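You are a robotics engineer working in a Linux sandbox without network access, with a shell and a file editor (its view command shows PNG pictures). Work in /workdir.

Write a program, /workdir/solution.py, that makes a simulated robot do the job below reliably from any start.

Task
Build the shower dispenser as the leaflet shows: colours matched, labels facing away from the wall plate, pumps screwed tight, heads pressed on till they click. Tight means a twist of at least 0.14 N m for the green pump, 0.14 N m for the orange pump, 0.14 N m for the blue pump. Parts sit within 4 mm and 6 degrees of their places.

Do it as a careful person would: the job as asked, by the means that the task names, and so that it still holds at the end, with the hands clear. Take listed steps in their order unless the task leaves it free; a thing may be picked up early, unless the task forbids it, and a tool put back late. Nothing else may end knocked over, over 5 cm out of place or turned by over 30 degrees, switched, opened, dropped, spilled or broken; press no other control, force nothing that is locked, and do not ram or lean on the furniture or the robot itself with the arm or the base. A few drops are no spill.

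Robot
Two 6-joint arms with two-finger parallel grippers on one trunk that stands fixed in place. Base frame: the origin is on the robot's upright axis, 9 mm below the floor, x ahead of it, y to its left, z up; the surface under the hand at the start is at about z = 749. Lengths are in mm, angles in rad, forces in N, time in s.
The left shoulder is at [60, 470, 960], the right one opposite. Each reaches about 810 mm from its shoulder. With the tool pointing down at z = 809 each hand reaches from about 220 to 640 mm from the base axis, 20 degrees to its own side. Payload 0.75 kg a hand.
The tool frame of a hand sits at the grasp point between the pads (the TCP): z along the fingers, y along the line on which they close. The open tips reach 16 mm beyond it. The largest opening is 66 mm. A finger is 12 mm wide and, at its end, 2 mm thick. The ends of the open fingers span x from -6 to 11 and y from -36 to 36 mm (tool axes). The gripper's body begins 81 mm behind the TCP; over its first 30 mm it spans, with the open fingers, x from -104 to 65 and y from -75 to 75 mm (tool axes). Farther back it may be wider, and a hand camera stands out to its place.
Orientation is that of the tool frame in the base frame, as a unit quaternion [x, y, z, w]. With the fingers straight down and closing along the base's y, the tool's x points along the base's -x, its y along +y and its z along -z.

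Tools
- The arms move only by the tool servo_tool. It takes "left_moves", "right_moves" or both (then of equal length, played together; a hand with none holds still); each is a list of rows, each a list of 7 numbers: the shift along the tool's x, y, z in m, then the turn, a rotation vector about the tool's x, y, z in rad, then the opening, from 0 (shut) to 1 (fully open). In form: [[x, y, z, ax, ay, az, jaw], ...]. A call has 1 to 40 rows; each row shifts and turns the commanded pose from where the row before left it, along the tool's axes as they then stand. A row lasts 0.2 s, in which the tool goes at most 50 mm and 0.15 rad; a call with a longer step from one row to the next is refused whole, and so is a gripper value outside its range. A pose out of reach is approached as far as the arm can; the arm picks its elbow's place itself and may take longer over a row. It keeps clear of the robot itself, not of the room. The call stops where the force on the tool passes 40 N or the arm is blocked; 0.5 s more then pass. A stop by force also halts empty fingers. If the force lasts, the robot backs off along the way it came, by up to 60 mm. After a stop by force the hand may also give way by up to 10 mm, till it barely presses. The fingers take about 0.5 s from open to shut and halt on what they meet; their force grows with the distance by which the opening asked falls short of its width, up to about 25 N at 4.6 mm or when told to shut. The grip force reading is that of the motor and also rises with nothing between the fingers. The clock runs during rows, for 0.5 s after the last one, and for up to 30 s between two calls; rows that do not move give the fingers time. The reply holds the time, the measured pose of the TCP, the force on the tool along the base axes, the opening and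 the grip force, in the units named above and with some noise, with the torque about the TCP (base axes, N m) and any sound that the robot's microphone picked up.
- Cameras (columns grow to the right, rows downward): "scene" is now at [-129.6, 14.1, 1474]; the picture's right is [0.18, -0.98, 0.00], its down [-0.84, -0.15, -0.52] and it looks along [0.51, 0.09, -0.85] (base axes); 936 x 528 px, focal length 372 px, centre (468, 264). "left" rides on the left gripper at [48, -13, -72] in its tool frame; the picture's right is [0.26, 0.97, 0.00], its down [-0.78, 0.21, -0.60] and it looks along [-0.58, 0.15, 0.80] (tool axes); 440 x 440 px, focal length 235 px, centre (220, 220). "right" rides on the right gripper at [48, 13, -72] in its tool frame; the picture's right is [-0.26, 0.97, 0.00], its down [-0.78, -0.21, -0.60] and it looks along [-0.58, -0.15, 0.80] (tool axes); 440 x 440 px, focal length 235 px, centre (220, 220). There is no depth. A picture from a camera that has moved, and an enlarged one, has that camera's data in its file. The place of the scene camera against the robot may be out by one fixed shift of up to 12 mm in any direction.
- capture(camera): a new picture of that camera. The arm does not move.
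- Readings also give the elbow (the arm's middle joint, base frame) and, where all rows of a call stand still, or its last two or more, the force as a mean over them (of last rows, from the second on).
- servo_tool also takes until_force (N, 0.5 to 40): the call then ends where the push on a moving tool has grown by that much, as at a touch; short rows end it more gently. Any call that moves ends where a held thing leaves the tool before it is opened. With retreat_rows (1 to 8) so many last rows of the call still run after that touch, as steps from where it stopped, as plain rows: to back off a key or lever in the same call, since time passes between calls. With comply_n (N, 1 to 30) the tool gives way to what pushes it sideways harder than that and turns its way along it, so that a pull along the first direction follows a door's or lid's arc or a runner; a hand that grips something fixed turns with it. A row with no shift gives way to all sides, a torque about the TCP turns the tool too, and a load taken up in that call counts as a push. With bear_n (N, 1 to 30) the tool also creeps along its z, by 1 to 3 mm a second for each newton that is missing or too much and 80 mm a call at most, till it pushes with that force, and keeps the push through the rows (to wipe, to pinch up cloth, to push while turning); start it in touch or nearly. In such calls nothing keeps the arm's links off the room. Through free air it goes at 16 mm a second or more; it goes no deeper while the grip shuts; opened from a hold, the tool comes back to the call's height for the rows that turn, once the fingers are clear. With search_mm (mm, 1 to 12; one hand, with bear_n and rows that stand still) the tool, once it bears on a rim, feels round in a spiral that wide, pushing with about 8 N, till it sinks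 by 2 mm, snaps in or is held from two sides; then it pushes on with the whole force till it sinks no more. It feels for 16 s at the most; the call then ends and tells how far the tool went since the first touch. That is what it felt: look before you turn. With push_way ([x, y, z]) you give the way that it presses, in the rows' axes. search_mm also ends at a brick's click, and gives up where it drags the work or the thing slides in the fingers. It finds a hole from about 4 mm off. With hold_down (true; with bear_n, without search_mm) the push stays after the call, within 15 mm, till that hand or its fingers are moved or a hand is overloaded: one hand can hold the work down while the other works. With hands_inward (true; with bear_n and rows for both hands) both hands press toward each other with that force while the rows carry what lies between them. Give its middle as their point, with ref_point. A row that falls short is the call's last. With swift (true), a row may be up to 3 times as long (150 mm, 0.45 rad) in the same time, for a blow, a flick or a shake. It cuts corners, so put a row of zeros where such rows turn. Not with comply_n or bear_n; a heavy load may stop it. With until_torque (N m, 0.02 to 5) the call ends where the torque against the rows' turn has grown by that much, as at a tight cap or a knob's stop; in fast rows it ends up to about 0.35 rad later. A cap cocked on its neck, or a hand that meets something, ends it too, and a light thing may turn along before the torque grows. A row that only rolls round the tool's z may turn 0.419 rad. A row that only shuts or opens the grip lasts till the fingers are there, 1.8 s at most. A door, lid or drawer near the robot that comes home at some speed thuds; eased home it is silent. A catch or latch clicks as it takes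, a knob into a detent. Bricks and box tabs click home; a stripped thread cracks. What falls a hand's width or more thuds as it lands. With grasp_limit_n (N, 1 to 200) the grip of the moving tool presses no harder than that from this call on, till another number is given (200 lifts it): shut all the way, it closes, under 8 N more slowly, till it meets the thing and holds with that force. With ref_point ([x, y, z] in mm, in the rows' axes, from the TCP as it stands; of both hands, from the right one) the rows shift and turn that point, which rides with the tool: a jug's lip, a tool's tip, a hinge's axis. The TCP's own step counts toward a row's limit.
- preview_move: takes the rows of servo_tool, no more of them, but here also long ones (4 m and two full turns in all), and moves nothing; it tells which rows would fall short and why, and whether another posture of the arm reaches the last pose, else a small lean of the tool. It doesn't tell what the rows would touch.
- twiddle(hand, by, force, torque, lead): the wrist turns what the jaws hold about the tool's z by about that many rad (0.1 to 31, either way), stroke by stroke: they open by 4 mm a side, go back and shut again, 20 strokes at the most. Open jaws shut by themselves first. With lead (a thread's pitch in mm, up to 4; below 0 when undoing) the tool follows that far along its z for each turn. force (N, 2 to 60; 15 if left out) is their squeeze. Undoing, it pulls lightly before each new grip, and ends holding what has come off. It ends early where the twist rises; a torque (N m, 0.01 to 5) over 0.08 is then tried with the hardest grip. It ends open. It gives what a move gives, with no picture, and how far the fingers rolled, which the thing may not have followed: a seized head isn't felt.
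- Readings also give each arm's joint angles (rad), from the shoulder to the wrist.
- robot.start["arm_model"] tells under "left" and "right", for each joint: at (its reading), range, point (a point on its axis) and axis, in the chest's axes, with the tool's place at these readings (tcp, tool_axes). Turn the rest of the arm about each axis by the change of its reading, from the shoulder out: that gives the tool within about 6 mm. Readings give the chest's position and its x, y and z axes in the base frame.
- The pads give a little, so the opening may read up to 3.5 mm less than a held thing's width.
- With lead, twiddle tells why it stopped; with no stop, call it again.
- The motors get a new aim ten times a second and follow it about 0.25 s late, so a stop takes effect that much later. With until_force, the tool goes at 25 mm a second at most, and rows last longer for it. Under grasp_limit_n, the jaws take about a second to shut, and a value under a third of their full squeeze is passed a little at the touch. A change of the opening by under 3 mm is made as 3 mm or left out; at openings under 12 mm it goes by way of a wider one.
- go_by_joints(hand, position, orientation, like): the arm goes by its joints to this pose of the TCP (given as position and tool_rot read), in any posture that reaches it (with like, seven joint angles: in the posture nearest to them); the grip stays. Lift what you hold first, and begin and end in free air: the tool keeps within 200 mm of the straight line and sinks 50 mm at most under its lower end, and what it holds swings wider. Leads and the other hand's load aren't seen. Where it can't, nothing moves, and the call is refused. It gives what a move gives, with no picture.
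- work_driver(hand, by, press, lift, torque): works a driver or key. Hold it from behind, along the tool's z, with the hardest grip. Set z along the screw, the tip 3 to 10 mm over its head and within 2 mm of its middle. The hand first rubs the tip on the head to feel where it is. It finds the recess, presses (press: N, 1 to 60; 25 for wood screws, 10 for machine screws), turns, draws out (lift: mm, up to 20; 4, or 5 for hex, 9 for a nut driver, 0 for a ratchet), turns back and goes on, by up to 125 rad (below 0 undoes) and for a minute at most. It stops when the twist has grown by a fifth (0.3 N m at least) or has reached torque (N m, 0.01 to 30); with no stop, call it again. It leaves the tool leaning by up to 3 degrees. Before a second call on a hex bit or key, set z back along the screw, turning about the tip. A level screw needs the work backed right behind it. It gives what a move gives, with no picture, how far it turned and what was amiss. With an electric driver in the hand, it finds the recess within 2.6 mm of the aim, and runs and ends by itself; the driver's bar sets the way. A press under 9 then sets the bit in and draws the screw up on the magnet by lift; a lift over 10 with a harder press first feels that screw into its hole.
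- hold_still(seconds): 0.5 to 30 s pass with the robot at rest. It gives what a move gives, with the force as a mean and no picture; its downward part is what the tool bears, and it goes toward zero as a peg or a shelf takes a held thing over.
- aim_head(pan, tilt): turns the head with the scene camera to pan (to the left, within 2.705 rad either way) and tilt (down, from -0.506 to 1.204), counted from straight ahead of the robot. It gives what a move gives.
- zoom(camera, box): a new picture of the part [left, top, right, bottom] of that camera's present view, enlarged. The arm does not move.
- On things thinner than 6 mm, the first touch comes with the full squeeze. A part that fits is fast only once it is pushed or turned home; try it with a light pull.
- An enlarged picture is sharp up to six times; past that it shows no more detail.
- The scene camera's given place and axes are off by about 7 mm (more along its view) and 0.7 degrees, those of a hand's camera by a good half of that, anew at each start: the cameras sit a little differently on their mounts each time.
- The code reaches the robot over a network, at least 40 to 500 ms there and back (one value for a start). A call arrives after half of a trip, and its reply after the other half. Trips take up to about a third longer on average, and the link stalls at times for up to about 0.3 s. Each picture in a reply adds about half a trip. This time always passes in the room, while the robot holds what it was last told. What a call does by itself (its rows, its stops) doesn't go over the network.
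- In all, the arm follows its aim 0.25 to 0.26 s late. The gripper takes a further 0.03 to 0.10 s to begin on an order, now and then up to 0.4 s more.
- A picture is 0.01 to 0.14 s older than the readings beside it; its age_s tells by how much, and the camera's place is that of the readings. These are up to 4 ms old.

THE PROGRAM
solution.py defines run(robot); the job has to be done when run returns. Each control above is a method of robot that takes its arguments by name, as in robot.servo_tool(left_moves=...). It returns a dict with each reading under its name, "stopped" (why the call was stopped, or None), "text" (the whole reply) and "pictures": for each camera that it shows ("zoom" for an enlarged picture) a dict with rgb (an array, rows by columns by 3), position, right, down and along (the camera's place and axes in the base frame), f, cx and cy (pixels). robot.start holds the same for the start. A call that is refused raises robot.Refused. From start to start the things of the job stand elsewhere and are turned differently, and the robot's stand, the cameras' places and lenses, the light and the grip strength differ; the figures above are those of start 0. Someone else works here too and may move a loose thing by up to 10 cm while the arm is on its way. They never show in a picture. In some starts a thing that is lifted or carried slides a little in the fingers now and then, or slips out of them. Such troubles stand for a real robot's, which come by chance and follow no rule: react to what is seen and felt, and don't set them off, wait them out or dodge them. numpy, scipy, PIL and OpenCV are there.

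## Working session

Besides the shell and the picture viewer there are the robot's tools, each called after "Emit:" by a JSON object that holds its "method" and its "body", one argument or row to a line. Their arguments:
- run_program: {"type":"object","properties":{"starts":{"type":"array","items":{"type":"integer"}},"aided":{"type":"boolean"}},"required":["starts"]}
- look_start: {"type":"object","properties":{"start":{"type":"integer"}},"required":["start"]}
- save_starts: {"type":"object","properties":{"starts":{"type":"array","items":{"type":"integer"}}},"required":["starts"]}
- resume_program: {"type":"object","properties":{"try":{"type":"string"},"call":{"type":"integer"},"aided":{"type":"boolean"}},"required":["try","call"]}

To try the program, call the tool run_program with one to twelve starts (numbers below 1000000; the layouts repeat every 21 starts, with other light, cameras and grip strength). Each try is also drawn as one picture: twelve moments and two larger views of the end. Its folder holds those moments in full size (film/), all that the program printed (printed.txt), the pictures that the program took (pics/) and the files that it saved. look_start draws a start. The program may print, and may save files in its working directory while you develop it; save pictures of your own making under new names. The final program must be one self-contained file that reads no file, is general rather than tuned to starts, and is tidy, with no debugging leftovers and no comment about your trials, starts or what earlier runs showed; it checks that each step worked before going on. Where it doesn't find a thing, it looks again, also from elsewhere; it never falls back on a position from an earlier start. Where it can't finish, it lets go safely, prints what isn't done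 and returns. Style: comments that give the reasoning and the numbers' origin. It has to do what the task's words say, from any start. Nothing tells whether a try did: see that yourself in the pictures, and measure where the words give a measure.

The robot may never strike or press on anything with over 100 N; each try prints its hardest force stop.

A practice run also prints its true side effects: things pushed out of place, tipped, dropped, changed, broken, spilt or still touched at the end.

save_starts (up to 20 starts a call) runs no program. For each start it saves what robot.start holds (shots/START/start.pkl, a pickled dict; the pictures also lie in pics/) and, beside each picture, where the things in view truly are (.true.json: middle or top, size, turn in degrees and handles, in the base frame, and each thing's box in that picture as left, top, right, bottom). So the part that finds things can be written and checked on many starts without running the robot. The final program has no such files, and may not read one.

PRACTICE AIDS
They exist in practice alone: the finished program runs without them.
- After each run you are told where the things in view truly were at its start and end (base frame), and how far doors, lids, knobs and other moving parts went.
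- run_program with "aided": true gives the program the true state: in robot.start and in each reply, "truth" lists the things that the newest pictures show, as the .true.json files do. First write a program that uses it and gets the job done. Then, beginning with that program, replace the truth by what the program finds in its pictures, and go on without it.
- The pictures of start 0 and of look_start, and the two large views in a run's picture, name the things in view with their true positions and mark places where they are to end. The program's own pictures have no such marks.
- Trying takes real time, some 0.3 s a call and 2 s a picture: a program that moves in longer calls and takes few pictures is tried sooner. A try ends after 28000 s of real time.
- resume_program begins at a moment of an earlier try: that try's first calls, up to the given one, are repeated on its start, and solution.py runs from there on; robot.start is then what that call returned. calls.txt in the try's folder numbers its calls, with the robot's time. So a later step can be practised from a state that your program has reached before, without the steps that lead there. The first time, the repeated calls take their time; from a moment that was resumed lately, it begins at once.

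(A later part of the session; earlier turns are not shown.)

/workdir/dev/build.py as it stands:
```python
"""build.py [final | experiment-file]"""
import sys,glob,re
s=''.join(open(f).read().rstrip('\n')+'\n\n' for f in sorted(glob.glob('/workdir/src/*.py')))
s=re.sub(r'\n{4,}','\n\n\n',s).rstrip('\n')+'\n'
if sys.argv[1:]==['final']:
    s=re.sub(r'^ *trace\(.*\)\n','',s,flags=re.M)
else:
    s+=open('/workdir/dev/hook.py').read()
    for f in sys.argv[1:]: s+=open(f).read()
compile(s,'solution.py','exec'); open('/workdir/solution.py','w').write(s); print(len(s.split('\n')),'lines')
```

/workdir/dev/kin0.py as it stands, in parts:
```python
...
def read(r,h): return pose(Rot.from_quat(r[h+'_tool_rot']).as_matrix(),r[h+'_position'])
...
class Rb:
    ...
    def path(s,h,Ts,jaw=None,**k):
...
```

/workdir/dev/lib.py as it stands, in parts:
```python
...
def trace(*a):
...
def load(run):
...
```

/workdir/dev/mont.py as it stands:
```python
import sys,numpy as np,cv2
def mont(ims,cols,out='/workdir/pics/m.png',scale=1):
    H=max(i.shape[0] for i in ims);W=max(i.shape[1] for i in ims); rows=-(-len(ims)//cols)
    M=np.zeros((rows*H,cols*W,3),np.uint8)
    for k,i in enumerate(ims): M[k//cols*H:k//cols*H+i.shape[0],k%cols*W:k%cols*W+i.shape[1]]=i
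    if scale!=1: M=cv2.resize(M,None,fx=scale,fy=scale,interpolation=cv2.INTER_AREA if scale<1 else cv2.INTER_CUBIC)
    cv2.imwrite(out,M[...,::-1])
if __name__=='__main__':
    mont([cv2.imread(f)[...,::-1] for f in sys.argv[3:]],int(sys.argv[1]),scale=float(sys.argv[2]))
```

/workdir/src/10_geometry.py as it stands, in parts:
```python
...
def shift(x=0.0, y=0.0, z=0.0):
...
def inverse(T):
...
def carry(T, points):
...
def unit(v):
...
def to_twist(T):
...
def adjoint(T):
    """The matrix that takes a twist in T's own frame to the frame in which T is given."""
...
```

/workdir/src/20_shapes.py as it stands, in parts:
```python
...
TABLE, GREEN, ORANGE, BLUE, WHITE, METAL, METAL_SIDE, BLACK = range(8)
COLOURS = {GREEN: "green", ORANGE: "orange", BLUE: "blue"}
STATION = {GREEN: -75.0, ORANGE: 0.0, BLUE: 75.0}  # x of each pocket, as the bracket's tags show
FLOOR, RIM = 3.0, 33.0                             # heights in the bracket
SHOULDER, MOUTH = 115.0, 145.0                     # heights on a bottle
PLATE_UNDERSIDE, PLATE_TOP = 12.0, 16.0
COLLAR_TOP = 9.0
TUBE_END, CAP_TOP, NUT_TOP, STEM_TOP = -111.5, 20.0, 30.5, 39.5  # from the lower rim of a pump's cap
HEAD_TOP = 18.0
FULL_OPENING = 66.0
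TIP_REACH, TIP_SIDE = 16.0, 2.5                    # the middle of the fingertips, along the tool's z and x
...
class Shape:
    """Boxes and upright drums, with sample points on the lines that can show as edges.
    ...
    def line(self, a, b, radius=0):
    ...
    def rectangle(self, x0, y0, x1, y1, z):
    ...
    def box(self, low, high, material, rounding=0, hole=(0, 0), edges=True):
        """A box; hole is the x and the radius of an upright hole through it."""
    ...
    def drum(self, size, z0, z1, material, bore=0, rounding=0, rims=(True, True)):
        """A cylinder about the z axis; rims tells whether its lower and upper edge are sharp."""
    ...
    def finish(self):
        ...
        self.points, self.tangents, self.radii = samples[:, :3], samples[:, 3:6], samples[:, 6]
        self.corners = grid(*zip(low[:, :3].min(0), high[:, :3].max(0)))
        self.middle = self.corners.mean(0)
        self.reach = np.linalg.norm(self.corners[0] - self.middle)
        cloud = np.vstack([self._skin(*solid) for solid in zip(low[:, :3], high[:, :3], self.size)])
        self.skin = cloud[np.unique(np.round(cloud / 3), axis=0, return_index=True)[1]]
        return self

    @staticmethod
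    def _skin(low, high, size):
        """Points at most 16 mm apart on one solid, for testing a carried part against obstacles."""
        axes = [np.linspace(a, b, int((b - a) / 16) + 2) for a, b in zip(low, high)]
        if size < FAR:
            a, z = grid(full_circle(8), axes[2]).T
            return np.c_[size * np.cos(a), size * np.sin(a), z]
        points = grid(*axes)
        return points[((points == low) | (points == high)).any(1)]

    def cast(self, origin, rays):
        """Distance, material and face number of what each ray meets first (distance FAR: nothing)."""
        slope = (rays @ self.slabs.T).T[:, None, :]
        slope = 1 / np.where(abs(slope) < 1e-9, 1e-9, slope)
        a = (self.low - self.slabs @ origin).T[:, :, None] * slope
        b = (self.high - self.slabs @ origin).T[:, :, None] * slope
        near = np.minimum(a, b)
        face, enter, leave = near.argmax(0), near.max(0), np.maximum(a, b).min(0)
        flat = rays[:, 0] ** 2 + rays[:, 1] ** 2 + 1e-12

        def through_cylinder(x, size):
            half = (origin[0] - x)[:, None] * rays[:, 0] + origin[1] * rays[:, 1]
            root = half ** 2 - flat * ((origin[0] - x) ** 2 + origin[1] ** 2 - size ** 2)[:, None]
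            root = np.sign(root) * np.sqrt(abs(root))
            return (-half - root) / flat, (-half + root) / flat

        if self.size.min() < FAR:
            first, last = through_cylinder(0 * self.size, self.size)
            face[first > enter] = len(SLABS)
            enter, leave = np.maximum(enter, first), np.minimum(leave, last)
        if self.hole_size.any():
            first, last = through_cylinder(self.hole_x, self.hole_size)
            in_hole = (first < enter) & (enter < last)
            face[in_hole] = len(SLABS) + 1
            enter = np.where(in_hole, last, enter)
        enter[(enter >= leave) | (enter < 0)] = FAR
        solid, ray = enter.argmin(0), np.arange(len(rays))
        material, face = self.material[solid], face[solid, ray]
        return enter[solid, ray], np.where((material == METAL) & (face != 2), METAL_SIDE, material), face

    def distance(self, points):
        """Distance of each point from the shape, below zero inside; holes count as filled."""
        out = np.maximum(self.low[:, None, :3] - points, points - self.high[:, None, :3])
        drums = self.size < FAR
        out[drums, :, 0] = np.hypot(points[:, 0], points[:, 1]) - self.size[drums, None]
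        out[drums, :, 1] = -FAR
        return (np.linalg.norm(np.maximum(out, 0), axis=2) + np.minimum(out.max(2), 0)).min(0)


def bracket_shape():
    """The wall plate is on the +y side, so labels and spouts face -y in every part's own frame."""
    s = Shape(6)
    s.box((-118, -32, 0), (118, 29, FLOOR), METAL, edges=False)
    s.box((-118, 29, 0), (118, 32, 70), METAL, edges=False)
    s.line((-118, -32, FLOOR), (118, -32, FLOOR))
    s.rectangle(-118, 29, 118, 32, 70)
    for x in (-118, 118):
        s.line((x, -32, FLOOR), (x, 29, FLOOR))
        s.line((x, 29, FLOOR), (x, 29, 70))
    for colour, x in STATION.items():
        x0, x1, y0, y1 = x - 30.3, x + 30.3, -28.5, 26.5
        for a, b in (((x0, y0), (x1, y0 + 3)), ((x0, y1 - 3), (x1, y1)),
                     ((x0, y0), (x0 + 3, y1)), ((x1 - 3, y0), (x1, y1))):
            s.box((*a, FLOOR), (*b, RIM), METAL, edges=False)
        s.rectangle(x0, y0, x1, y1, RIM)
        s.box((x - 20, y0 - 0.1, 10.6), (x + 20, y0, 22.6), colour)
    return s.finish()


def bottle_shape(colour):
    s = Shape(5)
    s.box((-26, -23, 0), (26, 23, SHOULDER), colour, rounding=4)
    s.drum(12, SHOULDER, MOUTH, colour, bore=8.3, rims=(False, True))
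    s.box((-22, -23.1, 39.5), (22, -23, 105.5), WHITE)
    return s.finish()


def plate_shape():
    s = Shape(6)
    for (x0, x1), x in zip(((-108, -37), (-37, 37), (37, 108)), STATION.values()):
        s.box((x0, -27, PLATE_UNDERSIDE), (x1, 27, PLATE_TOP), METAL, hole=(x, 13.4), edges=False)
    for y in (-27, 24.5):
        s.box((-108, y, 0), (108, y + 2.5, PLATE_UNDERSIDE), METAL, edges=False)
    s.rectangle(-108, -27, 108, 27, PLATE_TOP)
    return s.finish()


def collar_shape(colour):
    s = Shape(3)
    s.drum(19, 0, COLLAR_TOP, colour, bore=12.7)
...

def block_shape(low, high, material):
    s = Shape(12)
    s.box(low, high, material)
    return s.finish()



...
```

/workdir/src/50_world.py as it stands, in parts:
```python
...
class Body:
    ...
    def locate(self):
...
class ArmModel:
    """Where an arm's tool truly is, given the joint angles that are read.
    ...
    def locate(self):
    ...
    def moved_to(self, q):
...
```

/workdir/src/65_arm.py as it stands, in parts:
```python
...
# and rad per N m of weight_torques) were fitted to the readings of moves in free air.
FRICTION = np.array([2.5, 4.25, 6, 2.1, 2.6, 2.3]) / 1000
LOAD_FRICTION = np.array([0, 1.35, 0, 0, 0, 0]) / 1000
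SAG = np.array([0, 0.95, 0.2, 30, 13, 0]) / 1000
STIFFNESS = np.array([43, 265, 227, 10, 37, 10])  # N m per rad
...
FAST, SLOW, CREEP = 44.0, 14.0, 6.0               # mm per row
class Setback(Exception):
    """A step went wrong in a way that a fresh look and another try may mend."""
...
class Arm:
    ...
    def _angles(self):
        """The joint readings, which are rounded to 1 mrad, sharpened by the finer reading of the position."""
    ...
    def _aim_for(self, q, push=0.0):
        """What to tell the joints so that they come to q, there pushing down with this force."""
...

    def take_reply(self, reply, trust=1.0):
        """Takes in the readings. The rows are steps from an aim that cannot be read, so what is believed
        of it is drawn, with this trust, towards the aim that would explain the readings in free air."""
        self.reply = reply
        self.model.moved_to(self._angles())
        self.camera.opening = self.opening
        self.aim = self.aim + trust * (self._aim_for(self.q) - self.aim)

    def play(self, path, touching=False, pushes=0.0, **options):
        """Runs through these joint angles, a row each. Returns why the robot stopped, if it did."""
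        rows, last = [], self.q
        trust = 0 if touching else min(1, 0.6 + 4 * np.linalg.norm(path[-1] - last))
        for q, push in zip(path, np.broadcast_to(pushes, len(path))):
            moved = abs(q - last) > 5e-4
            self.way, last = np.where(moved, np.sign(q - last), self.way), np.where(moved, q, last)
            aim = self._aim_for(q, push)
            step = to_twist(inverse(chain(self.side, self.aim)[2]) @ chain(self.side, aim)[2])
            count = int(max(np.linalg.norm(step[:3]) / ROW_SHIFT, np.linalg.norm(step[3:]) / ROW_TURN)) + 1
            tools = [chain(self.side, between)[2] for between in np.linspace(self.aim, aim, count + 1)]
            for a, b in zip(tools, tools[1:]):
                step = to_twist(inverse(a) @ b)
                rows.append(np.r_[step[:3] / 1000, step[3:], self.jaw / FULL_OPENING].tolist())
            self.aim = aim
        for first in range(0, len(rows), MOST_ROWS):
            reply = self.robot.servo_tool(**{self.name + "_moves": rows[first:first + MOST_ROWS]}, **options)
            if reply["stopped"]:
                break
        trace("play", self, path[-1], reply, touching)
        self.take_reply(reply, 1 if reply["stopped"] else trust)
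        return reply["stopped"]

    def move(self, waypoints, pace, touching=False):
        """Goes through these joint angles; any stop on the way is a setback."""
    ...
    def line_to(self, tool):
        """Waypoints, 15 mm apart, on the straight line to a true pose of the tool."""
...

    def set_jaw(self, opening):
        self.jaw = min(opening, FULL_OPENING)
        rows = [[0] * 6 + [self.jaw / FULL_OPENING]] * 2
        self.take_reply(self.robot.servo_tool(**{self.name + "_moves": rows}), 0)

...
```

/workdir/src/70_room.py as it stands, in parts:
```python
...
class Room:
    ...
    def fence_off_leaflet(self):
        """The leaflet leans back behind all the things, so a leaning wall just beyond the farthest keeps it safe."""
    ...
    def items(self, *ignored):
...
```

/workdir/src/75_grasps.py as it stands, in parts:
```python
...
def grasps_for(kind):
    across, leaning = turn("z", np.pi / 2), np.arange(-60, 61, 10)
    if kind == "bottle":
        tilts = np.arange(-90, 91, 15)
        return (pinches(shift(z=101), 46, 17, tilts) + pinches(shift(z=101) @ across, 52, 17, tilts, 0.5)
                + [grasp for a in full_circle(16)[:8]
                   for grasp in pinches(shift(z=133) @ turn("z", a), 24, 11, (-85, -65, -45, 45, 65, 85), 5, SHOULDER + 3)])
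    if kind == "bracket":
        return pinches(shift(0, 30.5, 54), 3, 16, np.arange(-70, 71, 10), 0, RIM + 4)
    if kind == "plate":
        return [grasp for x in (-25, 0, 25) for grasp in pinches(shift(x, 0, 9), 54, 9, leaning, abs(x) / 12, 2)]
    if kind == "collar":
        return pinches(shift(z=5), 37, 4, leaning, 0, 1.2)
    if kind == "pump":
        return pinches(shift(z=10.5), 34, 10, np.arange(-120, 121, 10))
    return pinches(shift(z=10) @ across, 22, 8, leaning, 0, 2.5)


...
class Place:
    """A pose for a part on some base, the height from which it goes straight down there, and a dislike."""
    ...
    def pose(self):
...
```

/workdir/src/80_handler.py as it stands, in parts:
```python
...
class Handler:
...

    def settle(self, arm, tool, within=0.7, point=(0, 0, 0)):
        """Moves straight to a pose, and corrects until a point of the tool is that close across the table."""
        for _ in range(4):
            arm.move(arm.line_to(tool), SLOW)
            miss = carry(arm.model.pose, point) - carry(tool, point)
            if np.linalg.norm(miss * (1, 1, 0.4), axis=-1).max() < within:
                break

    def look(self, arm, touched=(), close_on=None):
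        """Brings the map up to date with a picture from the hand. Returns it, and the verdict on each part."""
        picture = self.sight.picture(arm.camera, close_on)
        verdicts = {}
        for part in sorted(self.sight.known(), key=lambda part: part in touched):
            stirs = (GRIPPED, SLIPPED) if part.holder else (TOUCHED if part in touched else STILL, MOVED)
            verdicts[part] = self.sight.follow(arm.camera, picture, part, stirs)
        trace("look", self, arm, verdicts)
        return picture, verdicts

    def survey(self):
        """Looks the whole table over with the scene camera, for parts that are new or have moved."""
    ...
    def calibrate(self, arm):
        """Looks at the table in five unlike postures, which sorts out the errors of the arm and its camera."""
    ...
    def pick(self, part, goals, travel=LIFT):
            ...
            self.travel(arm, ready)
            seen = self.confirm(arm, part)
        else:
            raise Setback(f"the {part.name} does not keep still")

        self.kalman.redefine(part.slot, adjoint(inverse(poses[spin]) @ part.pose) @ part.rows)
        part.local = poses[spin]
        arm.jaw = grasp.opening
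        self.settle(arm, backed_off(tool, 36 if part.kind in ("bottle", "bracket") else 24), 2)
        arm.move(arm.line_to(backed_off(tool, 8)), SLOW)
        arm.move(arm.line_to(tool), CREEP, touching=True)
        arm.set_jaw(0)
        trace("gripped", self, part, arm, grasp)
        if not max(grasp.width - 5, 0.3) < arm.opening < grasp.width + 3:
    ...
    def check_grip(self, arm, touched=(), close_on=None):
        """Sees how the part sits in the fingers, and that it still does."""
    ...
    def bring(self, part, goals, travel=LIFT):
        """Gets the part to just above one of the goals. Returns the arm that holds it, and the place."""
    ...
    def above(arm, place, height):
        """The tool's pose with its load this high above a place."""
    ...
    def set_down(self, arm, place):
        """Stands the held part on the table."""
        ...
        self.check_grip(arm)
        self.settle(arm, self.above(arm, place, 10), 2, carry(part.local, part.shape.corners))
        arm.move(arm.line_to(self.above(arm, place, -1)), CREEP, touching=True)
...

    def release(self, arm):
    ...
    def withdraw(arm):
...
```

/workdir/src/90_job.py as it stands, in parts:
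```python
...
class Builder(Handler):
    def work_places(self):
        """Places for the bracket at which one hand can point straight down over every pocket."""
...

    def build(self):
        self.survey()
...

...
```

```bash
cd /workdir && python3 - <<'E'
import re
p='src/20_shapes.py'; s=open(p).read()
s=s.replace("""FLOOR, RIM = 3.0, 33.0                             # heights in the bracket
""","""POCKET_Y = -1.55
FLOOR, RIM, LIP = 4.0, 32.1, 34.3                  # heights in the bracket; the lip flares out from the rim
""").replace("""COLLAR_TOP = 9.0
TUBE_END, CAP_TOP, NUT_TOP, STEM_TOP = -111.5, 20.0, 30.5, 39.5""","""COLLAR_TOP = 8.8
TUBE_END, CAP_TOP, NUT_TOP, STEM_TOP = -112.0, 19.3, 30.0, 39.0""").replace("HEAD_TOP = 18.0","HEAD_TOP = 18.2")
a=s.index('def bracket_shape'); b=s.index('def block_shape')
s=s[:a]+'''def bracket_shape():
    """The wall plate is on the +y side, so labels and spouts face -y in every part's own frame."""
    s = Shape(6)
    s.box((-118, -32, 0), (118, 28.7, FLOOR), METAL, edges=False)
    s.box((-118, 28.7, 0), (118, 32, 70), METAL, edges=False)
    s.line((-118, -32, FLOOR), (118, -32, FLOOR))
    s.rectangle(-118, 28.7, 118, 32, 70)
    for x in (-118, 118):
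        s.line((x, -32, FLOOR), (x, 28.7, FLOOR))
        s.line((x, 28.7, FLOOR), (x, 28.7, 70))
    for colour, x in STATION.items():
        for half_x, half_y, wall, z0, z1 in ((30.7, 27.5, 0.5, RIM, LIP), (30.05, 27.25, 2.9, FLOOR, RIM)):
            x0, x1, y0, y1 = x - half_x, x + half_x, POCKET_Y - half_y, POCKET_Y + half_y
            for a, b in (((x0, y0), (x1, y0 + wall)), ((x0, y1 - wall), (x1, y1)),
                         ((x0, y0), (x0 + wall, y1)), ((x1 - wall, y0), (x1, y1))):
                s.box((*a, z0), (*b, z1), METAL, edges=False)
            inset = wall if z1 == RIM else 0
            s.rectangle(x0 + inset, y0 + inset, x1 - inset, y1 - inset, z1)
        s.box((x - 20, y0 - 0.1, 10.5), (x + 20, y0, 22), colour)
    return s.finish()


def bottle_shape(colour):
    s = Shape(5)
    s.box((-26, -23, 0), (26, 23, SHOULDER), colour, rounding=4)
    s.drum(12, SHOULDER, MOUTH, colour, bore=8.1, rims=(False, True))
    s.box((-22.2, -23.1, 39), (22.2, -23, 106), WHITE)
    return s.finish()


def plate_shape():
    s = Shape(6)
    for (x0, x1), x in zip(((-108, -37), (-37, 37), (37, 108)), STATION.values()):
        s.box((x0, -27, PLATE_UNDERSIDE), (x1, 27, PLATE_TOP), METAL, hole=(x, 13.45), edges=False)
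    for y in (-27, 24.5):
        s.box((-108, y, 0), (108, y + 2.5, PLATE_UNDERSIDE), METAL, edges=False)
    s.rectangle(-108, -27, 108, 27, PLATE_TOP)
    return s.finish()


def collar_shape(colour):
    s = Shape(3)
    s.drum(19, 0, COLLAR_TOP, colour, bore=12.6)
    return s.finish()


def pump_shape(colour):
    s = Shape(3)
    s.drum(17.2, 0, CAP_TOP, colour, rounding=1)
    s.drum(7, CAP_TOP, NUT_TOP, WHITE)
    s.drum(3.95, NUT_TOP, STEM_TOP, WHITE, rounding=0.7, rims=(False, True))
    s.drum(6.85, -18, 0, WHITE, rims=(False, False))
    s.drum(2.2, TUBE_END, -31, WHITE, rounding=1, rims=(False, False))
    return s.finish()


def head_shape(colour):
    s = Shape(2.5)
    s.drum(10.9, 0, HEAD_TOP, colour, rounding=1.5)
    s.box((-3.9, -33.9, 11.8), (3.9, -9, 17.7), colour, rounding=1.5)
    return s.finish()


def rack_shape():
    s = Shape(7)
    for (x0, x1), x in zip(((-91, -30), (-30, 30), (30, 91)), (-60, 0, 60)):
        s.box((x0, -23.5, 114), (x1, 23.5, 120), WHITE, hole=(x, 8.8), edges=False)
    for x, foot in ((-90, -112), (84, 90)):
        s.box((x, -23.5, 0), (x + 6, 23.5, 114), WHITE, edges=False)
        s.box((foot, -12, 0), (foot + 22, 12, 6), WHITE, edges=False)
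    s.rectangle(-91, -23.5, 91, 23.5, 120)
    return s.finish()


'''+s[b:]
s=s.replace("    return s.finish()\n\n\n\ndef hand","    return s.finish()\n\n\ndef hand")
open(p,'w').write(s)

p='src/65_arm.py'; s=open(p).read()
s=s.replace("""FRICTION = np.array([2.5, 4.25, 6, 2.1, 2.6, 2.3]) / 1000
LOAD_FRICTION = np.array([0, 1.35, 0, 0, 0, 0]) / 1000
SAG = np.array([0, 0.95, 0.2, 30, 13, 0]) / 1000""","""FRICTION = np.array([2.0, 3.9, 3.0, 2.5, 2.8, 2.3]) / 1000
LOAD_FRICTION = np.array([0, 1.45, 1.0, 0, 0, 0]) / 1000
SAG = np.array([0, 2.75, 2.0, 10, 7, 0]) / 1000""")
s=s.replace('''    def take_reply(self, reply, trust=1.0):
        """Takes in the readings. The rows are steps from an aim that cannot be read, so what is believed
        of it is drawn, with this trust, towards the aim that would explain the readings in free air."""
        self.reply = reply
        self.model.moved_to(self._angles())
        self.camera.opening = self.opening
        self.aim = self.aim + trust * (self._aim_for(self.q) - self.aim)
''','''    def take_reply(self, reply, touching=False):
        """Takes in the readings. Rows are steps from an aim that cannot be read; in free air the readings tell it."""
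        self.reply = reply
        self.model.moved_to(self._angles())
        self.camera.opening = self.opening
        if not touching:
            self.aim = self._aim_for(self.q)
''').replace("""        trust = 0 if touching else min(1, 0.6 + 4 * np.linalg.norm(path[-1] - last))
""","").replace("""self.take_reply(reply, 1 if reply["stopped"] else trust)""","""self.take_reply(reply, touching and not reply["stopped"])""").replace("""rows}), 0)""","""rows}), touching=True)""")
s=s.replace('''    def set_jaw(''','''    def nearest(self, tool, point):
        """Joint angles that bring a point of the tool, and less exactly its attitude, to a pose close by.

        A big joint that turns back lands a millimetre off, so small corrections are left to the wrist.
        """
        now, rows = self.model.locate()
        weigh = np.diag([1, 1, 0.4, 60, 60, 80]) @ adjoint(shift(*-carry(now, point)) @ now)
        effect, miss = weigh @ rows[:, self.model.slot][:, ArmModel.OFFSET], weigh @ to_twist(inverse(now) @ tool)
        options = []
        for used in itertools.product((0, 1), repeat=3):
            change = np.linalg.lstsq(effect * (*used, 1, 1, 1), miss, rcond=1e-4)[0]
            doubt = (change * self.way < -5e-4) * (0.6, 1.2, 1.2, 0.2, 0.2, 0)
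            options.append((np.linalg.norm(np.r_[effect @ change - miss, doubt]), self.q + change))
        return min(options, key=lambda option: option[0])[1]

    def set_jaw(''')
open(p,'w').write(s)

p='src/75_grasps.py'; s=open(p).read()
s=s.replace("0, RIM + 4)","0, LIP + 3)")
open(p,'w').write(s)

p='src/80_handler.py'; s=open(p).read()
a=s.index('    def settle'); b=s.index('    def look')
s=s[:a]+'''    @staticmethod
    def settle(arm, tool, within, point=(0, 0, TIP_REACH)):
        """Comes to a pose in stages, and corrects until a point of the tool is that close across the table."""
        back = unit(arm.model.pose[:3, 3] - tool[:3, 3])
        arm.move(arm.line_to(shift(*8 * back) @ tool), SLOW)
        for distance in (3, 0, 0, 0, 0) if within < 1 else (0, 0, 0):
            arm.move([arm.nearest(shift(*distance * back) @ tool, point)], CREEP)
            miss = carry(arm.model.pose, point) - carry(tool, point)
            trace("say", "      settle", miss)
            if distance == 0 and np.linalg.norm(miss * (1, 1, 0.3)) < within:
                break

'''+s[b:]
s=s.replace("self.above(arm, place, 10), 2, carry(part.local, part.shape.corners))","self.above(arm, place, 10), 2, part.local[:3, 3])").replace("""else 24), 2)""","""else 24), 1.5)""")
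open(p,'w').write(s)

p='src/90_job.py'; s=open(p).read()
a=s.index('    def build'); b=s.index('def run')
s=s[:a]+'''    @staticmethod
    def height(part, place):
        return part.pose[2, 3] - place.pose[2, 3]

    def feed(self, arm, place, entry, level, slack):
        """Lowers the held part until its section at this level is in an opening that it meets at the entry height."""
        part = arm.held
        for attempt in range(8):
            self.check_grip(arm, [place.base])
            if part.shape.reach < 40:
                self.check_grip(arm, close_on=np.vstack([carry(part.pose, part.shape.corners), carry(shift(z=entry - 5) @ place.pose, part.shape.corners)]))
            point = carry(part.local, (0, 0, level))
            self.settle(arm, self.above(arm, place, entry + 3), slack, point)
            arm.move([arm.nearest(self.above(arm, place, entry - 8), point)], CREEP, touching=True)
            trace("say", "FEED", part.name, part.pose[:3, 3] - place.pose[:3, 3] - (0, 0, entry))
            if self.height(part, place) < entry - 4.5:
                return
            arm.move(arm.line_to(self.above(arm, place, entry + 20)), SLOW)
        raise Setback(f"the {part.name} does not go in")

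    def fit(self, part, place, entries, slack, drop=0):
        arm, place = self.bring(part, [place])
        trace("stage", self, part.name + " above")
        for entry, level in entries:
            self.feed(arm, place, entry, level, slack)
        arm.move(arm.line_to(self.above(arm, place, drop)), CREEP, touching=True)
        trace("say", "DOWN", part.pose[:3, 3] - place.pose[:3, 3])
        self.release(arm)
        self.withdraw(arm)
        self.look(arm, [part, place.base])
        trace("say", "RESULT", part.name, to_twist(inverse(place.pose) @ part.pose) * (1, 1, 1, 57, 57, 57))
        trace("stage", self, part.name)

    def build(self):
        self.survey()
        self.room.fence_off_leaflet()
        for arm in self.arms[::-1]:
            self.calibrate(arm)
        trace("stage", self, "calibrated")
        bracket = self.parts["bracket", METAL]
        self.set_down(*self.bring(bracket, self.work_places()))
        trace("stage", self, "bracket")
        for colour, x in STATION.items():
            self.fit(self.parts["bottle", colour], Place(bracket, shift(x, POCKET_Y, FLOOR), 35), [(LIP - FLOOR, 0)], 1.2)
        self.fit(self.parts["plate", METAL], Place(bracket, shift(0, POCKET_Y, FLOOR + SHOULDER - PLATE_UNDERSIDE), 45),
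                 [(MOUTH - SHOULDER, PLATE_UNDERSIDE)], 0.7)
        for colour in COLOURS:
            self.fit(self.parts["collar", colour], Place(self.parts["bottle", colour], shift(z=119), 30), [(26, 0)], 0.5, 1)
        for colour in COLOURS:
            self.fit(self.parts["pump", colour], Place(self.parts["bottle", colour], shift(z=136), 125), [(121, TUBE_END), (36, -27)], 1)


'''+s[b:]
open(p,'w').write(s)
E
python3 dev/build.py; python3 dev/t6.py 007_start14 007_start4 007_start2 007_start3 007_start9 007_start12
```

```text
1890 lines
007_start14 time 16.4 table 732.2 736.0
   common [ 1.2  8.5 -4.3  0.   0. ]
   blue bottle True [ 0.6 -0.9 -0.  -0.9  0. ] [0.57, 0.57, 0.24, 0.24, 0.2] [633.8 -70.5 732.2]
   rack False None [0.51, 0.5, 0.49, 0.47, 0.17] [0. 0. 0.]
   plate True [-2.5  0.2  0.5  0.   0. ] [0.63, 0.61, 0.61, 0.61, 0.37] [ 394.7 -131.3  732.2]
   orange pump False None [0.47, 0.32, 0.21, 0.18, 0.16] [0. 0. 0.]
007_start4 time 22.6 table 751.0 745.0
   common [ 2.5 24.3  5.4  0.5  0. ]
   green bottle True [-7.6 -1.3  0.   1.2  0. ] [0.79, 0.79, 0.63, 0.57, 0.26] [311.9 177.9 750.9]
   orange bottle True [-6.9  0.6  0.1  2.   0.1] [0.87, 0.66, 0.65, 0.64, 0.63] [401.5 178.  751. ]
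   blue bottle True [-5.2 -1.2  0.1  0.   0. ] [0.75, 0.74, 0.43, 0.43, 0.28] [369.3  80.1 751. ]
   rack True None [0.81, 0.81, 0.38, 0.37, 0.37] [ 495.8 -438.4  750.9]
   green pump True [13.1 -5.9 -6.5 -0.5 -0. ] [0.8, 0.48, 0.45, 0.08, 0.06] [ 432.2 -537.8  760.4]
   blue pump True [10.1 -7.8 -3.6 -0.5  3.1] [0.7, 0.34, 0.25, 0.23, 0.19] [ 348.8 -551.9  763.3]
   green collar True [ 0.1  1.6 -0.  -0.5 -0. ] [0.58, 0.56, 0.08, 0.05, 0.03] [ 507.6 -153.   751. ]
   blue collar True [-8.9  2.9 -0.  -0.5 -0. ] [0.87, 0.06, 0.02, 0.01, 0.01] [486.5 294.3 751. ]
   green head True [ 5.7 -2.5  0.7  1.1 -0. ] [0.77, 0.4, 0.28, 0.15, 0.15] [ 327.1 -508.9  751. ]
   orange head False None [0.17, 0.17, 0.13, 0.11, 0.11] [0. 0. 0.]
007_start2 time 20.4 table 735.4 738.0
   common [14.1  8.  -3.1  0.   0. ]
   orange bottle True [  0.8   2.8  -0.  180.    0. ] [0.85, 0.83, 0.7, 0.52, 0.24] [556.  406.7 735.3]
   blue bottle True [   2.     1.5    0.1 -179.7    0. ] [0.69, 0.68, 0.56, 0.46, 0.42] [601.1 234.4 735.5]
   rack True None [0.84, 0.84, 0.53, 0.52, 0.52] [ 553.4 -235.4  735.4]
   plate True [-0.2 -0.7  0.5  0.4 -0. ] [0.6, 0.6, 0.59, 0.59, 0.19] [462.9 -76.7 735.4]
   green pump True [ 4.8 -2.4 -5.7  0.   1.1] [0.8, 0.28, 0.24, 0.24, 0.17] [ 438.1 -143.8  756. ]
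   orange pump True [ 5.  -3.9 -5.4  0.   0.9] [0.8, 0.49, 0.46, 0.18, 0.15] [ 382.3 -253.   746. ]
   blue pump False None [0.24, 0.23, 0.18, 0.17, 0.13] [0. 0. 0.]
007_start3 time 20.6 table 737.8 739.0
   common [ 0.4  8.1 -1.1  0.   0. ]
   rack True None [0.83, 0.83, 0.38, 0.37, 0.37] [ 552.4 -262.5  737.8]
   green pump True [ 8.3 -4.6 -6.5 -0.   0.4] [0.82, 0.58, 0.49, 0.38, 0.21] [ 482.8 -484.6  747.6]
   orange pump True [-6.   0.7 12.6 -0.   2.7] [0.81, 0.22, 0.19, 0.11, 0.08] [ 229.1 -119.8  765.8]
   orange collar False None [0.07, 0.07, 0.04, 0.01, 0.0] [0. 0. 0.]
007_start9 time 22.0 table 737.1 742.0
   common [ 6.6  2.9 -4.8  0.3  0. ]
   rack True None [0.8, 0.51, 0.46, 0.45, 0.44] [ 553.3 -405.8  737. ]
   green pump True [ 9.9 -2.1 -2.6 -0.3  0.7] [0.76, 0.3, 0.25, 0.21, 0.18] [ 438.9 -585.   751.2]
   orange pump True [ 7.9 -3.7 -8.7 -0.3  1.1] [0.83, 0.48, 0.22, 0.09, 0.08] [ 327.5 -156.   744.8]
   blue pump True [ 6.9 -4.7 -4.  -0.3  0.7] [0.84, 0.38, 0.17, 0.14, 0.12] [ 329.1 -430.1  749.2]
   orange head True [ 5.6 -1.9 -0.  -0.4 -0. ] [0.82, 0.81, 0.22, 0.22, 0.16] [ 330.3 -500.9  737.1]
007_start12 time 19.0 table 735.7 748.0
   common [ 11.5   1.1 -12.    0.    0. ]
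   blue bottle True [  2.3   1.7   0.2 -90.3   0. ] [0.59, 0.58, 0.58, 0.55, 0.55] [444.8 360.8 735.7]
   rack True None [0.76, 0.76, 0.75, 0.75, 0.29] [ 491.4 -358.7  735.6]
   green pump True [ 4.5 -1.3 -6.6  0.  -1.4] [0.85, 0.59, 0.38, 0.28, 0.27] [ 496.4 -190.3  748.1]
   green head False None [0.19, 0.19, 0.16, 0.14, 0.11] [0. 0. 0.]
   blue head False None [0.52, 0.26, 0.17, 0.17, 0.13] [0. 0. 0.]
```

Emit:
{"method": "run_program", "body": {
  "starts": [0,6],
  "aided": true
}}

```text
start 0: the program ran to its end; ended at 269 s after 135 calls; force stops 0; side effects: none; picture: runs/013_start0/film.png
truly, at the start (base frame, mm): dispenser bracket middle [467.0, 45.0, 784.0], turned -80.0 degrees; shampoo bottle middle [637.0, 193.0, 822.0], turned 9.0 degrees; green collar middle [504.0, 285.0, 754.0], turned -119.0 degrees; conditioner bottle middle [523.0, 372.0, 822.0], turned 148.0 degrees; orange collar middle [550.0, 521.0, 754.0], turned 156.0 degrees; body wash bottle middle [620.0, 100.0, 822.0], turned -71.0 degrees; blue collar middle [622.0, 287.0, 754.0], turned -38.0 degrees; neck plate middle [323.0, 163.0, 757.0], turned -93.0 degrees; green pump middle [266.0, -256.0, 761.0], turned -169.0 degrees; green pump head middle [370.0, -319.0, 758.0], turned -121.0 degrees; orange pump middle [364.0, -23.0, 761.0], turned -8.0 degrees; orange pump head middle [326.0, -242.0, 758.0], turned 128.0 degrees; blue pump middle [478.0, -169.0, 761.0], turned 177.0 degrees; blue pump head middle [306.0, -92.0, 758.0], turned 150.0 degrees
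truly, at the end (base frame, mm): dispenser bracket middle [411.0, 192.0, 784.0], turned 89.0 degrees; shampoo bottle middle [413.0, 116.0, 826.0], turned 89.0 degrees; conditioner bottle middle [412.0, 193.0, 826.0], turned 89.0 degrees; orange collar middle [550.0, 521.0, 754.0], turned 156.0 degrees; body wash bottle middle [414.0, 267.0, 826.0], turned 91.0 degrees; blue collar middle [622.0, 287.0, 754.0], turned -38.0 degrees; neck plate middle [323.0, 163.0, 757.0], turned -93.0 degrees; green pump middle [266.0, -256.0, 761.0], turned -169.0 degrees; green pump head middle [370.0, -319.0, 758.0], turned -121.0 degrees; orange pump middle [364.0, -26.0, 761.0], turned -75.0 degrees; orange pump head middle [326.0, -242.0, 758.0], turned 128.0 degrees; blue pump middle [478.0, -169.0, 761.0], turned 177.0 degrees; blue pump head middle [306.0, -92.0, 758.0], turned 150.0 degrees
^^^^^^^^^^^^^^^^^^^^^^^^^^^^^^^^^^^^^^^^^^^^^^^^^^^
             [(MOUTH - SHOULDER, PLATE_UNDERSIDE)], 0.7)
             ^^^^^^^^^^^^^^^^^^^^^^^^^^^^^^^^^^^^^^^^^^^
  File "solution.py", line 1769, in fit
    arm, place = self.bring(part, [place])
                 ~~~~~~~~~~^^^^^^^^^^^^^^^
  File "solution.py", line 1684, in bring
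    arm = self.pick(part, goals, travel)
  File "solution.py", line 1642, in pick
    number, choice, _ = planner.cheapest(costs.min(1))
                        ~~~~~~~~~~~~~~~~^^^^^^^^^^^^^^
  File "solution.py", line 1475, in cheapest
    raise Setback(f"no grasp takes the {self.part.name} to its place")
<run_path>.Setback: no grasp takes the plate to its place

start 6: the program ran to its end; ended at 101 s after 43 calls; force stops 0; side effects: none; picture: runs/013_start6/film.png
truly, at the start (base frame, mm): dispenser bracket middle [432.0, -138.0, 780.0], turned 84.0 degrees; shampoo bottle middle [619.0, 394.0, 817.0], turned 81.0 degrees; green collar middle [396.0, 253.0, 749.0], turned -141.0 degrees; conditioner bottle middle [300.0, 318.0, 817.0], turned -113.0 degrees; orange collar middle [571.0, 150.0, 749.0], turned 139.0 degrees; body wash bottle middle [539.0, 53.0, 817.0], turned 176.0 degrees; blue collar middle [527.0, -74.0, 749.0], turned 174.0 degrees; neck plate middle [292.0, 74.0, 753.0], turned 85.0 degrees; green pump middle [344.0, -174.0, 756.0], turned 137.0 degrees; green pump head middle [385.0, -324.0, 754.0], turned 13.0 degrees; orange pump middle [459.0, -463.0, 756.0], turned -47.0 degrees; orange pump head middle [407.0, -461.0, 754.0], turned 91.0 degrees; blue pump middle [633.0, -337.0, 757.0], turned 157.0 degrees; blue pump head middle [383.0, 68.0, 754.0], turned 95.0 degrees
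truly, at the end (base frame, mm): dispenser bracket middle [429.0, -138.0, 780.0], turned 85.0 degrees; shampoo bottle middle [619.0, 394.0, 817.0], turned 81.0 degrees; green collar middle [396.0, 253.0, 749.0], turned -141.0 degrees; conditioner bottle middle [300.0, 318.0, 817.0], turned -113.0 degrees; orange collar middle [571.0, 150.0, 749.0], turned 139.0 degrees; body wash bottle middle [539.0, 53.0, 817.0], turned 176.0 degrees; blue collar middle [527.0, -74.0, 749.0], turned 174.0 degrees; neck plate middle [292.0, 74.0, 753.0], turned 85.0 degrees; green pump middle [344.0, -174.0, 756.0], turned 137.0 degrees; green pump head middle [385.0, -324.0, 754.0], turned 13.0 degrees; orange pump middle [459.0, -463.0, 756.0], turned -47.0 degrees; orange pump head middle [407.0, -461.0, 754.0], turned 91.0 degrees; blue pump middle [633.0, -337.0, 757.0], turned 157.0 degrees; blue pump head middle [383.0, 68.0, 754.0], turned 95.0 degrees; dispenser leaflet middle [793.0, 30.0, 878.0], turned -102.0 degrees
Traceback (most recent call last):
  File "solution.py", line 1882, in run
    try: (globals().get('experiment') or _run)(robot)
         ~~~~~~~~~~~~~~~~~~~~~~~~~~~~~~~~~~~~~^^^^^^^
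  File "solution.py", line 1801, in run
    Builder(robot).build()
    ~~~~~~~~~~~~~~~~~~~~^^
  File "solution.py", line 1788, in build
    self.set_down(*self.bring(bracket, self.work_places()))
                   ~~~~~~~~~~^^^^^^^^^^^^^^^^^^^^^^^^^^^^^
  File "solution.py", line 1684, in bring
    arm = self.pick(part, goals, travel)
  File "solution.py", line 1666, in pick
    raise Setback(f"the fingers missed the {part.name}")
<run_path>.Setback: the fingers missed the bracket
```

```bash
cd /workdir && cut -c1-190 runs/013_start6/trace.txt | tail -32; grep -E "settle|FEED|DOWN|RESULT|LOST" runs/013_start0/trace.txt | cut -c1-90 | tr -s ' ' | paste - - - 
```

```text
 31    76   look l bbo:0.52 bbo:0.50 bhe:0.71
 32    78     mv l   [529. 401. 956.] miss [4.6 0.9 0.6] [ -7  14 -24   9   9  -9] F [16 -2 -2] op 66.0
 33    78   look l gbo:0.59 gco:0.70 oco:0.73
 33    78 STAGE calibrated cpu 22
 33    78  plan bracket right w 3 at [ 411.4 -136.1  794.8] tilt 0 q [ 0.8  0.7  1.5 -0.1  1.  -0.7] cost 0.4
 34    85     mv l   [ 297.  641. 1061.] miss [-3.3 -0.3  1.4] [ -1 -10   5  -7   4  -7] F [9 6 2] op 66.0
 35    89     mv r   [ 412. -138.  871.] miss [-0.5 -0.4  1.4] [-2 -3  0  6  5 -4] F [-11 -10   1] op 66.0
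 36    89   look r bbo:0.87!13 gpu:0.79!20 bco:0.79 bhe:0.87 br:0.72!17
 36    89  plan bracket right w 3 at [ 408.  -122.8  793.6] tilt 0 q [ 0.8  0.7  1.5 -0.1  1.  -0.7] cost 0.1
 37    91     mv r   [ 406. -131.  837.] miss [ 0.8 -0.4  0.3] [-1 -3  4 -3 -7  3] F [3 2 5] op 16.2
 38    92     mv r   [ 403. -130.  828.] miss [-0.2 -0.6 -1.1] [-1  1  3  0 -3  4] F [2 2 4] op 16.2
 38    92         settle [-0.1 -0.1 -0.6]
 39    94     mv r   [ 403. -129.  802.] miss [-0.5  0.2  0.7] [ 2 -1  0 -3  2 -1] F [2 2 4] op 16.2
 40    95     mv r T [ 404. -129.  794.] miss [-0.1  0.6  0.5] [ 0  1 -3  3  3 -3] F [1 1 4] op 16.2
 41    96  gripped bracket 8.7 of 3 force 32.7
 43   100     mv r   [ 404. -130.  865.] miss [-0.  -0.8 -3.4] [-2  5  4  1 -5 -4] F [ 0  0 -8] op 15.9
 43   100 Traceback (most recent call last):
  File "solution.py", line 1882, in run
    try: (globals().get('experiment') or _run)(robot)
         ~~~~~~~~~~~~~~~~~~~~~~~~~~~~~~~~~~~~~^^^^^^^
  File "solution.py", line 1801, in run
    Builder(robot).build()
    ~~~~~~~~~~~~~~~~~~~~^^
  File "solution.py", line 1788, in build
    self.set_down(*self.bring(bracket, self.work_places()))
                   ~~~~~~~~~~^^^^^^^^^^^^^^^^^^^^^^^^^^^^^
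  File "solution.py", line 1684, in bring
    arm = self.pick(part, goals, travel)
  File "solution.py", line 1666, in pick
    raise Setback(f"the fingers missed the {part.name}")
<run_path>.Setback: the fingers missed the bracket

 37 95 settle [ 0.6 -2.2 2.6]	 38 96 settle [-1.1 0.4 -3.4]	 39 97 settle [-1.7 0.6 -2.7]
 48 115 settle [-1.3 0.3 0.3]	 56 129 settle [-0.4 -1.2 -1.1]	 65 145 settle [-0.1 1. -0.9]
 66 146 FEED green bottle [-0.9 -0.1 -4.1]	 70 152 settle [0.3 0. 0.8]	 71 153 FEED green bottle [-0.6 0.1 -7.4]
 72 155 DOWN [ 0. -0.8 3.5]	 75 159 RESULT green bottle [-1.4 -0.2 -0.5 0.7 0.3 -0.9]	 79 170 settle [-0.9 0.5 1. ]
 88 185 settle [-0.6 -0.5 0.3]	 89 187 FEED orange bottle [-0.5 0.3 -7.3]	 90 189 DOWN [-1.1 0.9 1.1]
 93 192 RESULT orange bottle [-0.3 0.6 0.7 0.2 -0.2 0. ]	 97 202 settle [1.3 1.5 0.1]	 98 204 settle [ 1.6 -0.2 0.5]
 99 205 settle [ 0.2 -0.4 -0.5]	108 225 settle [-0.8 -1. -0.9]	116 238 settle [ 0.7 1.8 -1.9]
117 240 settle [-0.3 -0.6 -2.7]	126 253 settle [ 0.2 -1.4 0.3]	127 255 settle [ 0.1 1.9 -1.5]
128 256 settle [-1.1 -0.3 -2. ]	129 258 FEED blue bottle [ 0.4 -0.9 -6.4]	130 259 DOWN [-0.2 -0.7 0.6]
133 263 RESULT blue bottle [ 0.8 -0.8 -0.5 0.6 -0.4 -0.4]		
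```

```bash
cd /workdir && python3 dev/show.py 013_start6 2 1 36; python3 - <<'E'
import sys; sys.path.insert(0,'dev')
from lib import *
_,D=load('013_start6')
for n,k,r in D['log'][39:43]: print(n,r['t'],r['right_opening'],r['right_gripper_force'],r['right_position'],r['right_ft_force'])
print(D['log'][40][2]['text'])
print([t for t in D['log'][35][2]['truth'] if 'bracket' in t['name']])
E
```

```text
servo_tool 95.2 16.2 0.0 [402.9, -128.5, 793.4] [1.3, 1.0, 4.5]
servo_tool 96.5 8.7 32.7 [403.2, -128.7, 793.3] [-2.3, -1.6, 6.3]
servo_tool 98.3 15.9 0.2 [403.4, -128.5, 793.3] [4.5, 5.0, 0.5]
servo_tool 100.5 15.9 0.0 [403.9, -129.4, 866.0] [0.1, 0.4, -8.0]
t: 96.5
left_position: [295.7, 641.8, 1061.5]
left_tool_rot: [-0.305, 0.952, 0.004, 0.0]
left_ft_force: [7.3, 4.8, 2.3]
left_mean force: [7.77, 5.04, 2.57]
left_wrist_torque: [0.14, 0.0, -0.03]
left_opening: 66.0
left_gripper_force: 0.1
left_joint angles: [-0.625, -0.223, 0.0, 1.81, -0.007, 1.555, -0.007]
left_elbow: [53.0, 464.9, 1266.1]
right_position: [403.2, -128.7, 793.3]
right_tool_rot: [-0.676, 0.737, -0.019, 0.002]
right_ft_force: [-2.3, -1.6, 6.3]
right_mean force: [-1.49, -0.81, 6.48]
right_wrist_torque: [0.08, -0.45, 0.05]
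right_opening: 8.7
right_gripper_force: 32.7
right_joint angles: [0.798, 0.672, 0.0, 1.482, -0.045, 0.988, -0.661]
right_elbow: [222.9, -302.8, 1158.1]
right joints allow a turn about the tool's z of: [3.665, -2.269]
chest position: [-0.1, 0.0, 959.9]
chest axes: [[1.0, 0.0, 0.0001], [0.0, 1.0, 0.0], [-0.0001, 0.0, 1.0]]
head pan, tilt: [0.002, 0.848]
[{'name': 'dispenser bracket', 'centre': [432.0, -138.0, 780.0], 'size': [236.0, 64.0, 70.0], 'yaw': 84.0, 'tilt': 0, 'foot_top_z': [745.0, 815.0]}]
```

View /workdir/pics/m.png

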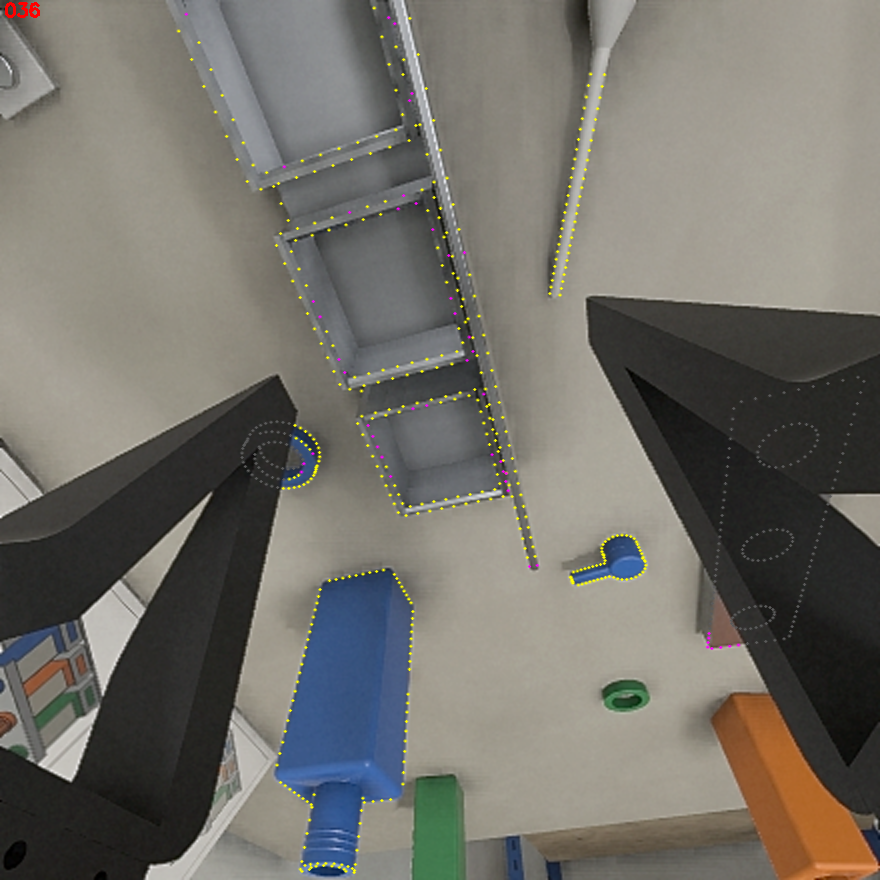

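```bash
cd /workdir && cut -c1-250 runs/013_start6/trace.txt | head -26 | grep -v " mv "; cut -c1-250 runs/013_start0/trace.txt | head -30 | grep -v " mv "; cat dev/t9.py | head -30; python3 dev/show.py 013_start6 0.9 5 15 17 19 21 23 25 27 29 31 33
```

```text
 12     9   look s +gbo:0.87 +obo:0.83 +bbo:0.75 +ra:0.77 +br:0.80 +pl:0.77 +gpu:0.78 +opu:0.75 +bpu:0.79 +gco:0.86 +oco:0.86 +bco:0.87 +ghe:0.85 +ohe:0.76 +bhe:0.87
 14    33   look r ra:0.82 gpu:0.83 opu:0.71 ghe:0.24!49 ghe:0.84 ohe:0.75!105 ohe:0.80
 16    39   look r ra:0.81 br:0.77 gpu:0.78 bco:0.83 ghe:0.45!18 ghe:0.79
 18    41   look r br:0.73!12 pl:0.70 gpu:0.65!49 gpu:0.66 bco:0.84 ghe:0.82
 20    49   look r bbo:0.85 br:0.70!15 bco:0.80 bhe:0.82
 22    52   look r ra:0.61 br:0.20!24 br:0.56 gpu:0.75!52 gpu:0.76 opu:0.80 bpu:0.76 ohe:0.69!59 ohe:0.78
 25    60   look l gbo:0.87 obo:0.78 gco:0.76!15
 27    66   look l obo:0.83 bbo:0.85 pl:0.71 gco:0.83 oco:0.82 bhe:0.82
 29    68   look l obo:0.86 pl:0.59 gco:0.83 oco:0.83 bhe:0.78
 31    76   look l bbo:0.52 bbo:0.50 bhe:0.71
 33    78   look l gbo:0.59 gco:0.70 oco:0.73
 33    78 STAGE calibrated cpu 22
 33    78  plan bracket right w 3 at [ 411.4 -136.1  794.8] tilt 0 q [ 0.8  0.7  1.5 -0.1  1.  -0.7] cost 0.4
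 12    12   look s +gbo:0.83 +obo:0.87 +bbo:0.64 +ra:0.83 +br:0.81 +pl:0.81 +gpu:0.83 +opu:0.85 +bpu:0.82 +gco:0.87 +oco:0.86 +bco:0.87 +ghe:0.86 +ohe:0.84 +bhe:0.84
 14    37   look r ra:0.79 gpu:0.75 ghe:0.83!44 ghe:0.83 ohe:0.77!28 ohe:0.75
 16    43   look r br:0.83 gpu:0.61 bpu:0.78 ghe:0.86!27 ghe:0.84 ohe:0.85!27 ohe:0.84 bhe:0.85!14
 18    46   look r ra:0.81 br:0.76!31 br:0.82 gpu:0.69 opu:0.79!33 opu:0.80 bpu:0.68 ghe:0.87!12 ohe:0.77 bhe:0.79!32 bhe:0.79
 20    54   look r bbo:0.82 br:0.61!12 opu:0.79
 22    57   look r ra:0.75!43 ra:0.78 bpu:0.77!14
 25    66   look l obo:0.78 pl:0.34 pl:0.48 gco:0.82 oco:0.82 bco:0.75
 27    72   look l gbo:0.51 gbo:0.54 bbo:0.72 br:0.77 pl:0.70 gco:0.81
 29    75   look l gbo:0.85 br:0.71 pl:0.55 pl:0.54 gco:0.50 gco:0.50 bco:0.84
 31    83   look l bbo:0.66 br:0.76 opu:0.80!15
 33    86   look l gbo:0.68 obo:0.67 bbo:0.85 gco:0.48 gco:0.51 bco:0.79
 33    86 STAGE calibrated cpu 21
 33    86  plan bracket left w 3 at [505.5  54.5 796. ] tilt 20 q [ 0.7  0.9  1.   0.3  0.9 -0.8] cost 0.7
 35    90   look l bbo:0.81 ra:0.28 ra:0.43!27 opu:0.76 bpu:0.50!16 bpu:0.54 br:0.68
 35    90  plan bracket left w 3 at [504.9  54.6 796. ] tilt 20 q [ 0.7  0.9  1.   0.3  0.9 -0.9] cost 0.4
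# offline EKF test with hand cams on the 005 logs
from lib import *
run=sys.argv[1]
L=pickle.load(open(f'runs/{run}/log.pkl','rb'))
truth={tkey(t):t for e in L for t in e[2].get('truth',[])}
class R0:
    start=L[0][2]
    def capture(s,camera): return L[0][2]
K=Filter(); S=Sight(Replay(L),K); arms={h:Arm(R0(),K,h) for h in('left','right')}
S.aim_scene_camera()
for n,k,r,c in L:
    if n=='zoom' and k['camera']=='scene':
        d=r['pictures']['zoom']; pic=Picture(S._balance(S.scene,d),d['f'],(d['cx'],d['cy']))
        for key,p in S.parts.items():
            if key in truth and not p.known and np.linalg.norm(pic.pixels(carry(inverse(S.scene.pose),truth[key]['centre']))-pic.size/2)<40: S.find(S.scene,pic,p)
print([p.name for p in S.parts.values() if not p.known])
ims=[]
for n,k,r,c in L:
    if n in('servo_tool','go_by_joints'):
        for a in arms.values():
            if a.name+'_moves' in k or k.get('hand')==a.name: a.take_reply(r)
    if n=='capture' and k['camera']!='scene':
        a=arms[k['camera']]; d=r['pictures'][a.name]; t0=time.time(); pic=Picture(S._balance(a.camera,d),d['f'],(d['cx'],d['cy'])); TR.clear()
        T0=a.model.pose; res=S.follow_all(a.camera,pic)
        print(a.name[0],to_twist(inverse(T0)@a.model.pose)*[1,1,1,57,57,57],' '.join('%s%s:%.2f'%(t[3].name[0],t[3].kind[:2],t[4].quality) for t in TR if t[0]=='follow' and t[4].seen>40),'%.1fs'%(time.time()-t0))
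        ims.append(overlay(S,a.camera,pic))
for a in arms.values(): print(a.model.errors[:6]*57.3,a.model.errors[6:12]*1e3,a.model.errors[12:15],a.model.errors[15:18]*57.3,a.camera.local[:3,3],np.sqrt(np.diag(K.doubt(a.camera.rows)))[:3])
for k,p in S.parts.items():
    if p.known and k in truth: print(p.name,terr(p,truth[k]))
mont(ims[::4][:12],4)[ WARN:0@0.296] global loadsave.cpp:275 findDecoder imread_('/workdir/runs/013_start6/bal/015.png'): can't open/read file: check file path/integrity
Traceback (most recent call last):
  File "/workdir/dev/show.py", line 6, in <module>
    pic=load_pic(run,next(iter(F.values())) if F else dict(pic=n,args=(1,(0,0)))); im=to_im(pic,sc)
  File "/workdir/dev/lib.py", line 36, in load_pic
    bal=cv2.imread(f"{run}/bal/{f['pic']}.png").astype(np.float32)/120; a=f['args']
        ^^^^^^^^^^^^^^^^^^^^^^^^^^^^^^^^^^^^^^^^^^^^^^
AttributeError: 'NoneType' object has no attribute 'astype'
```

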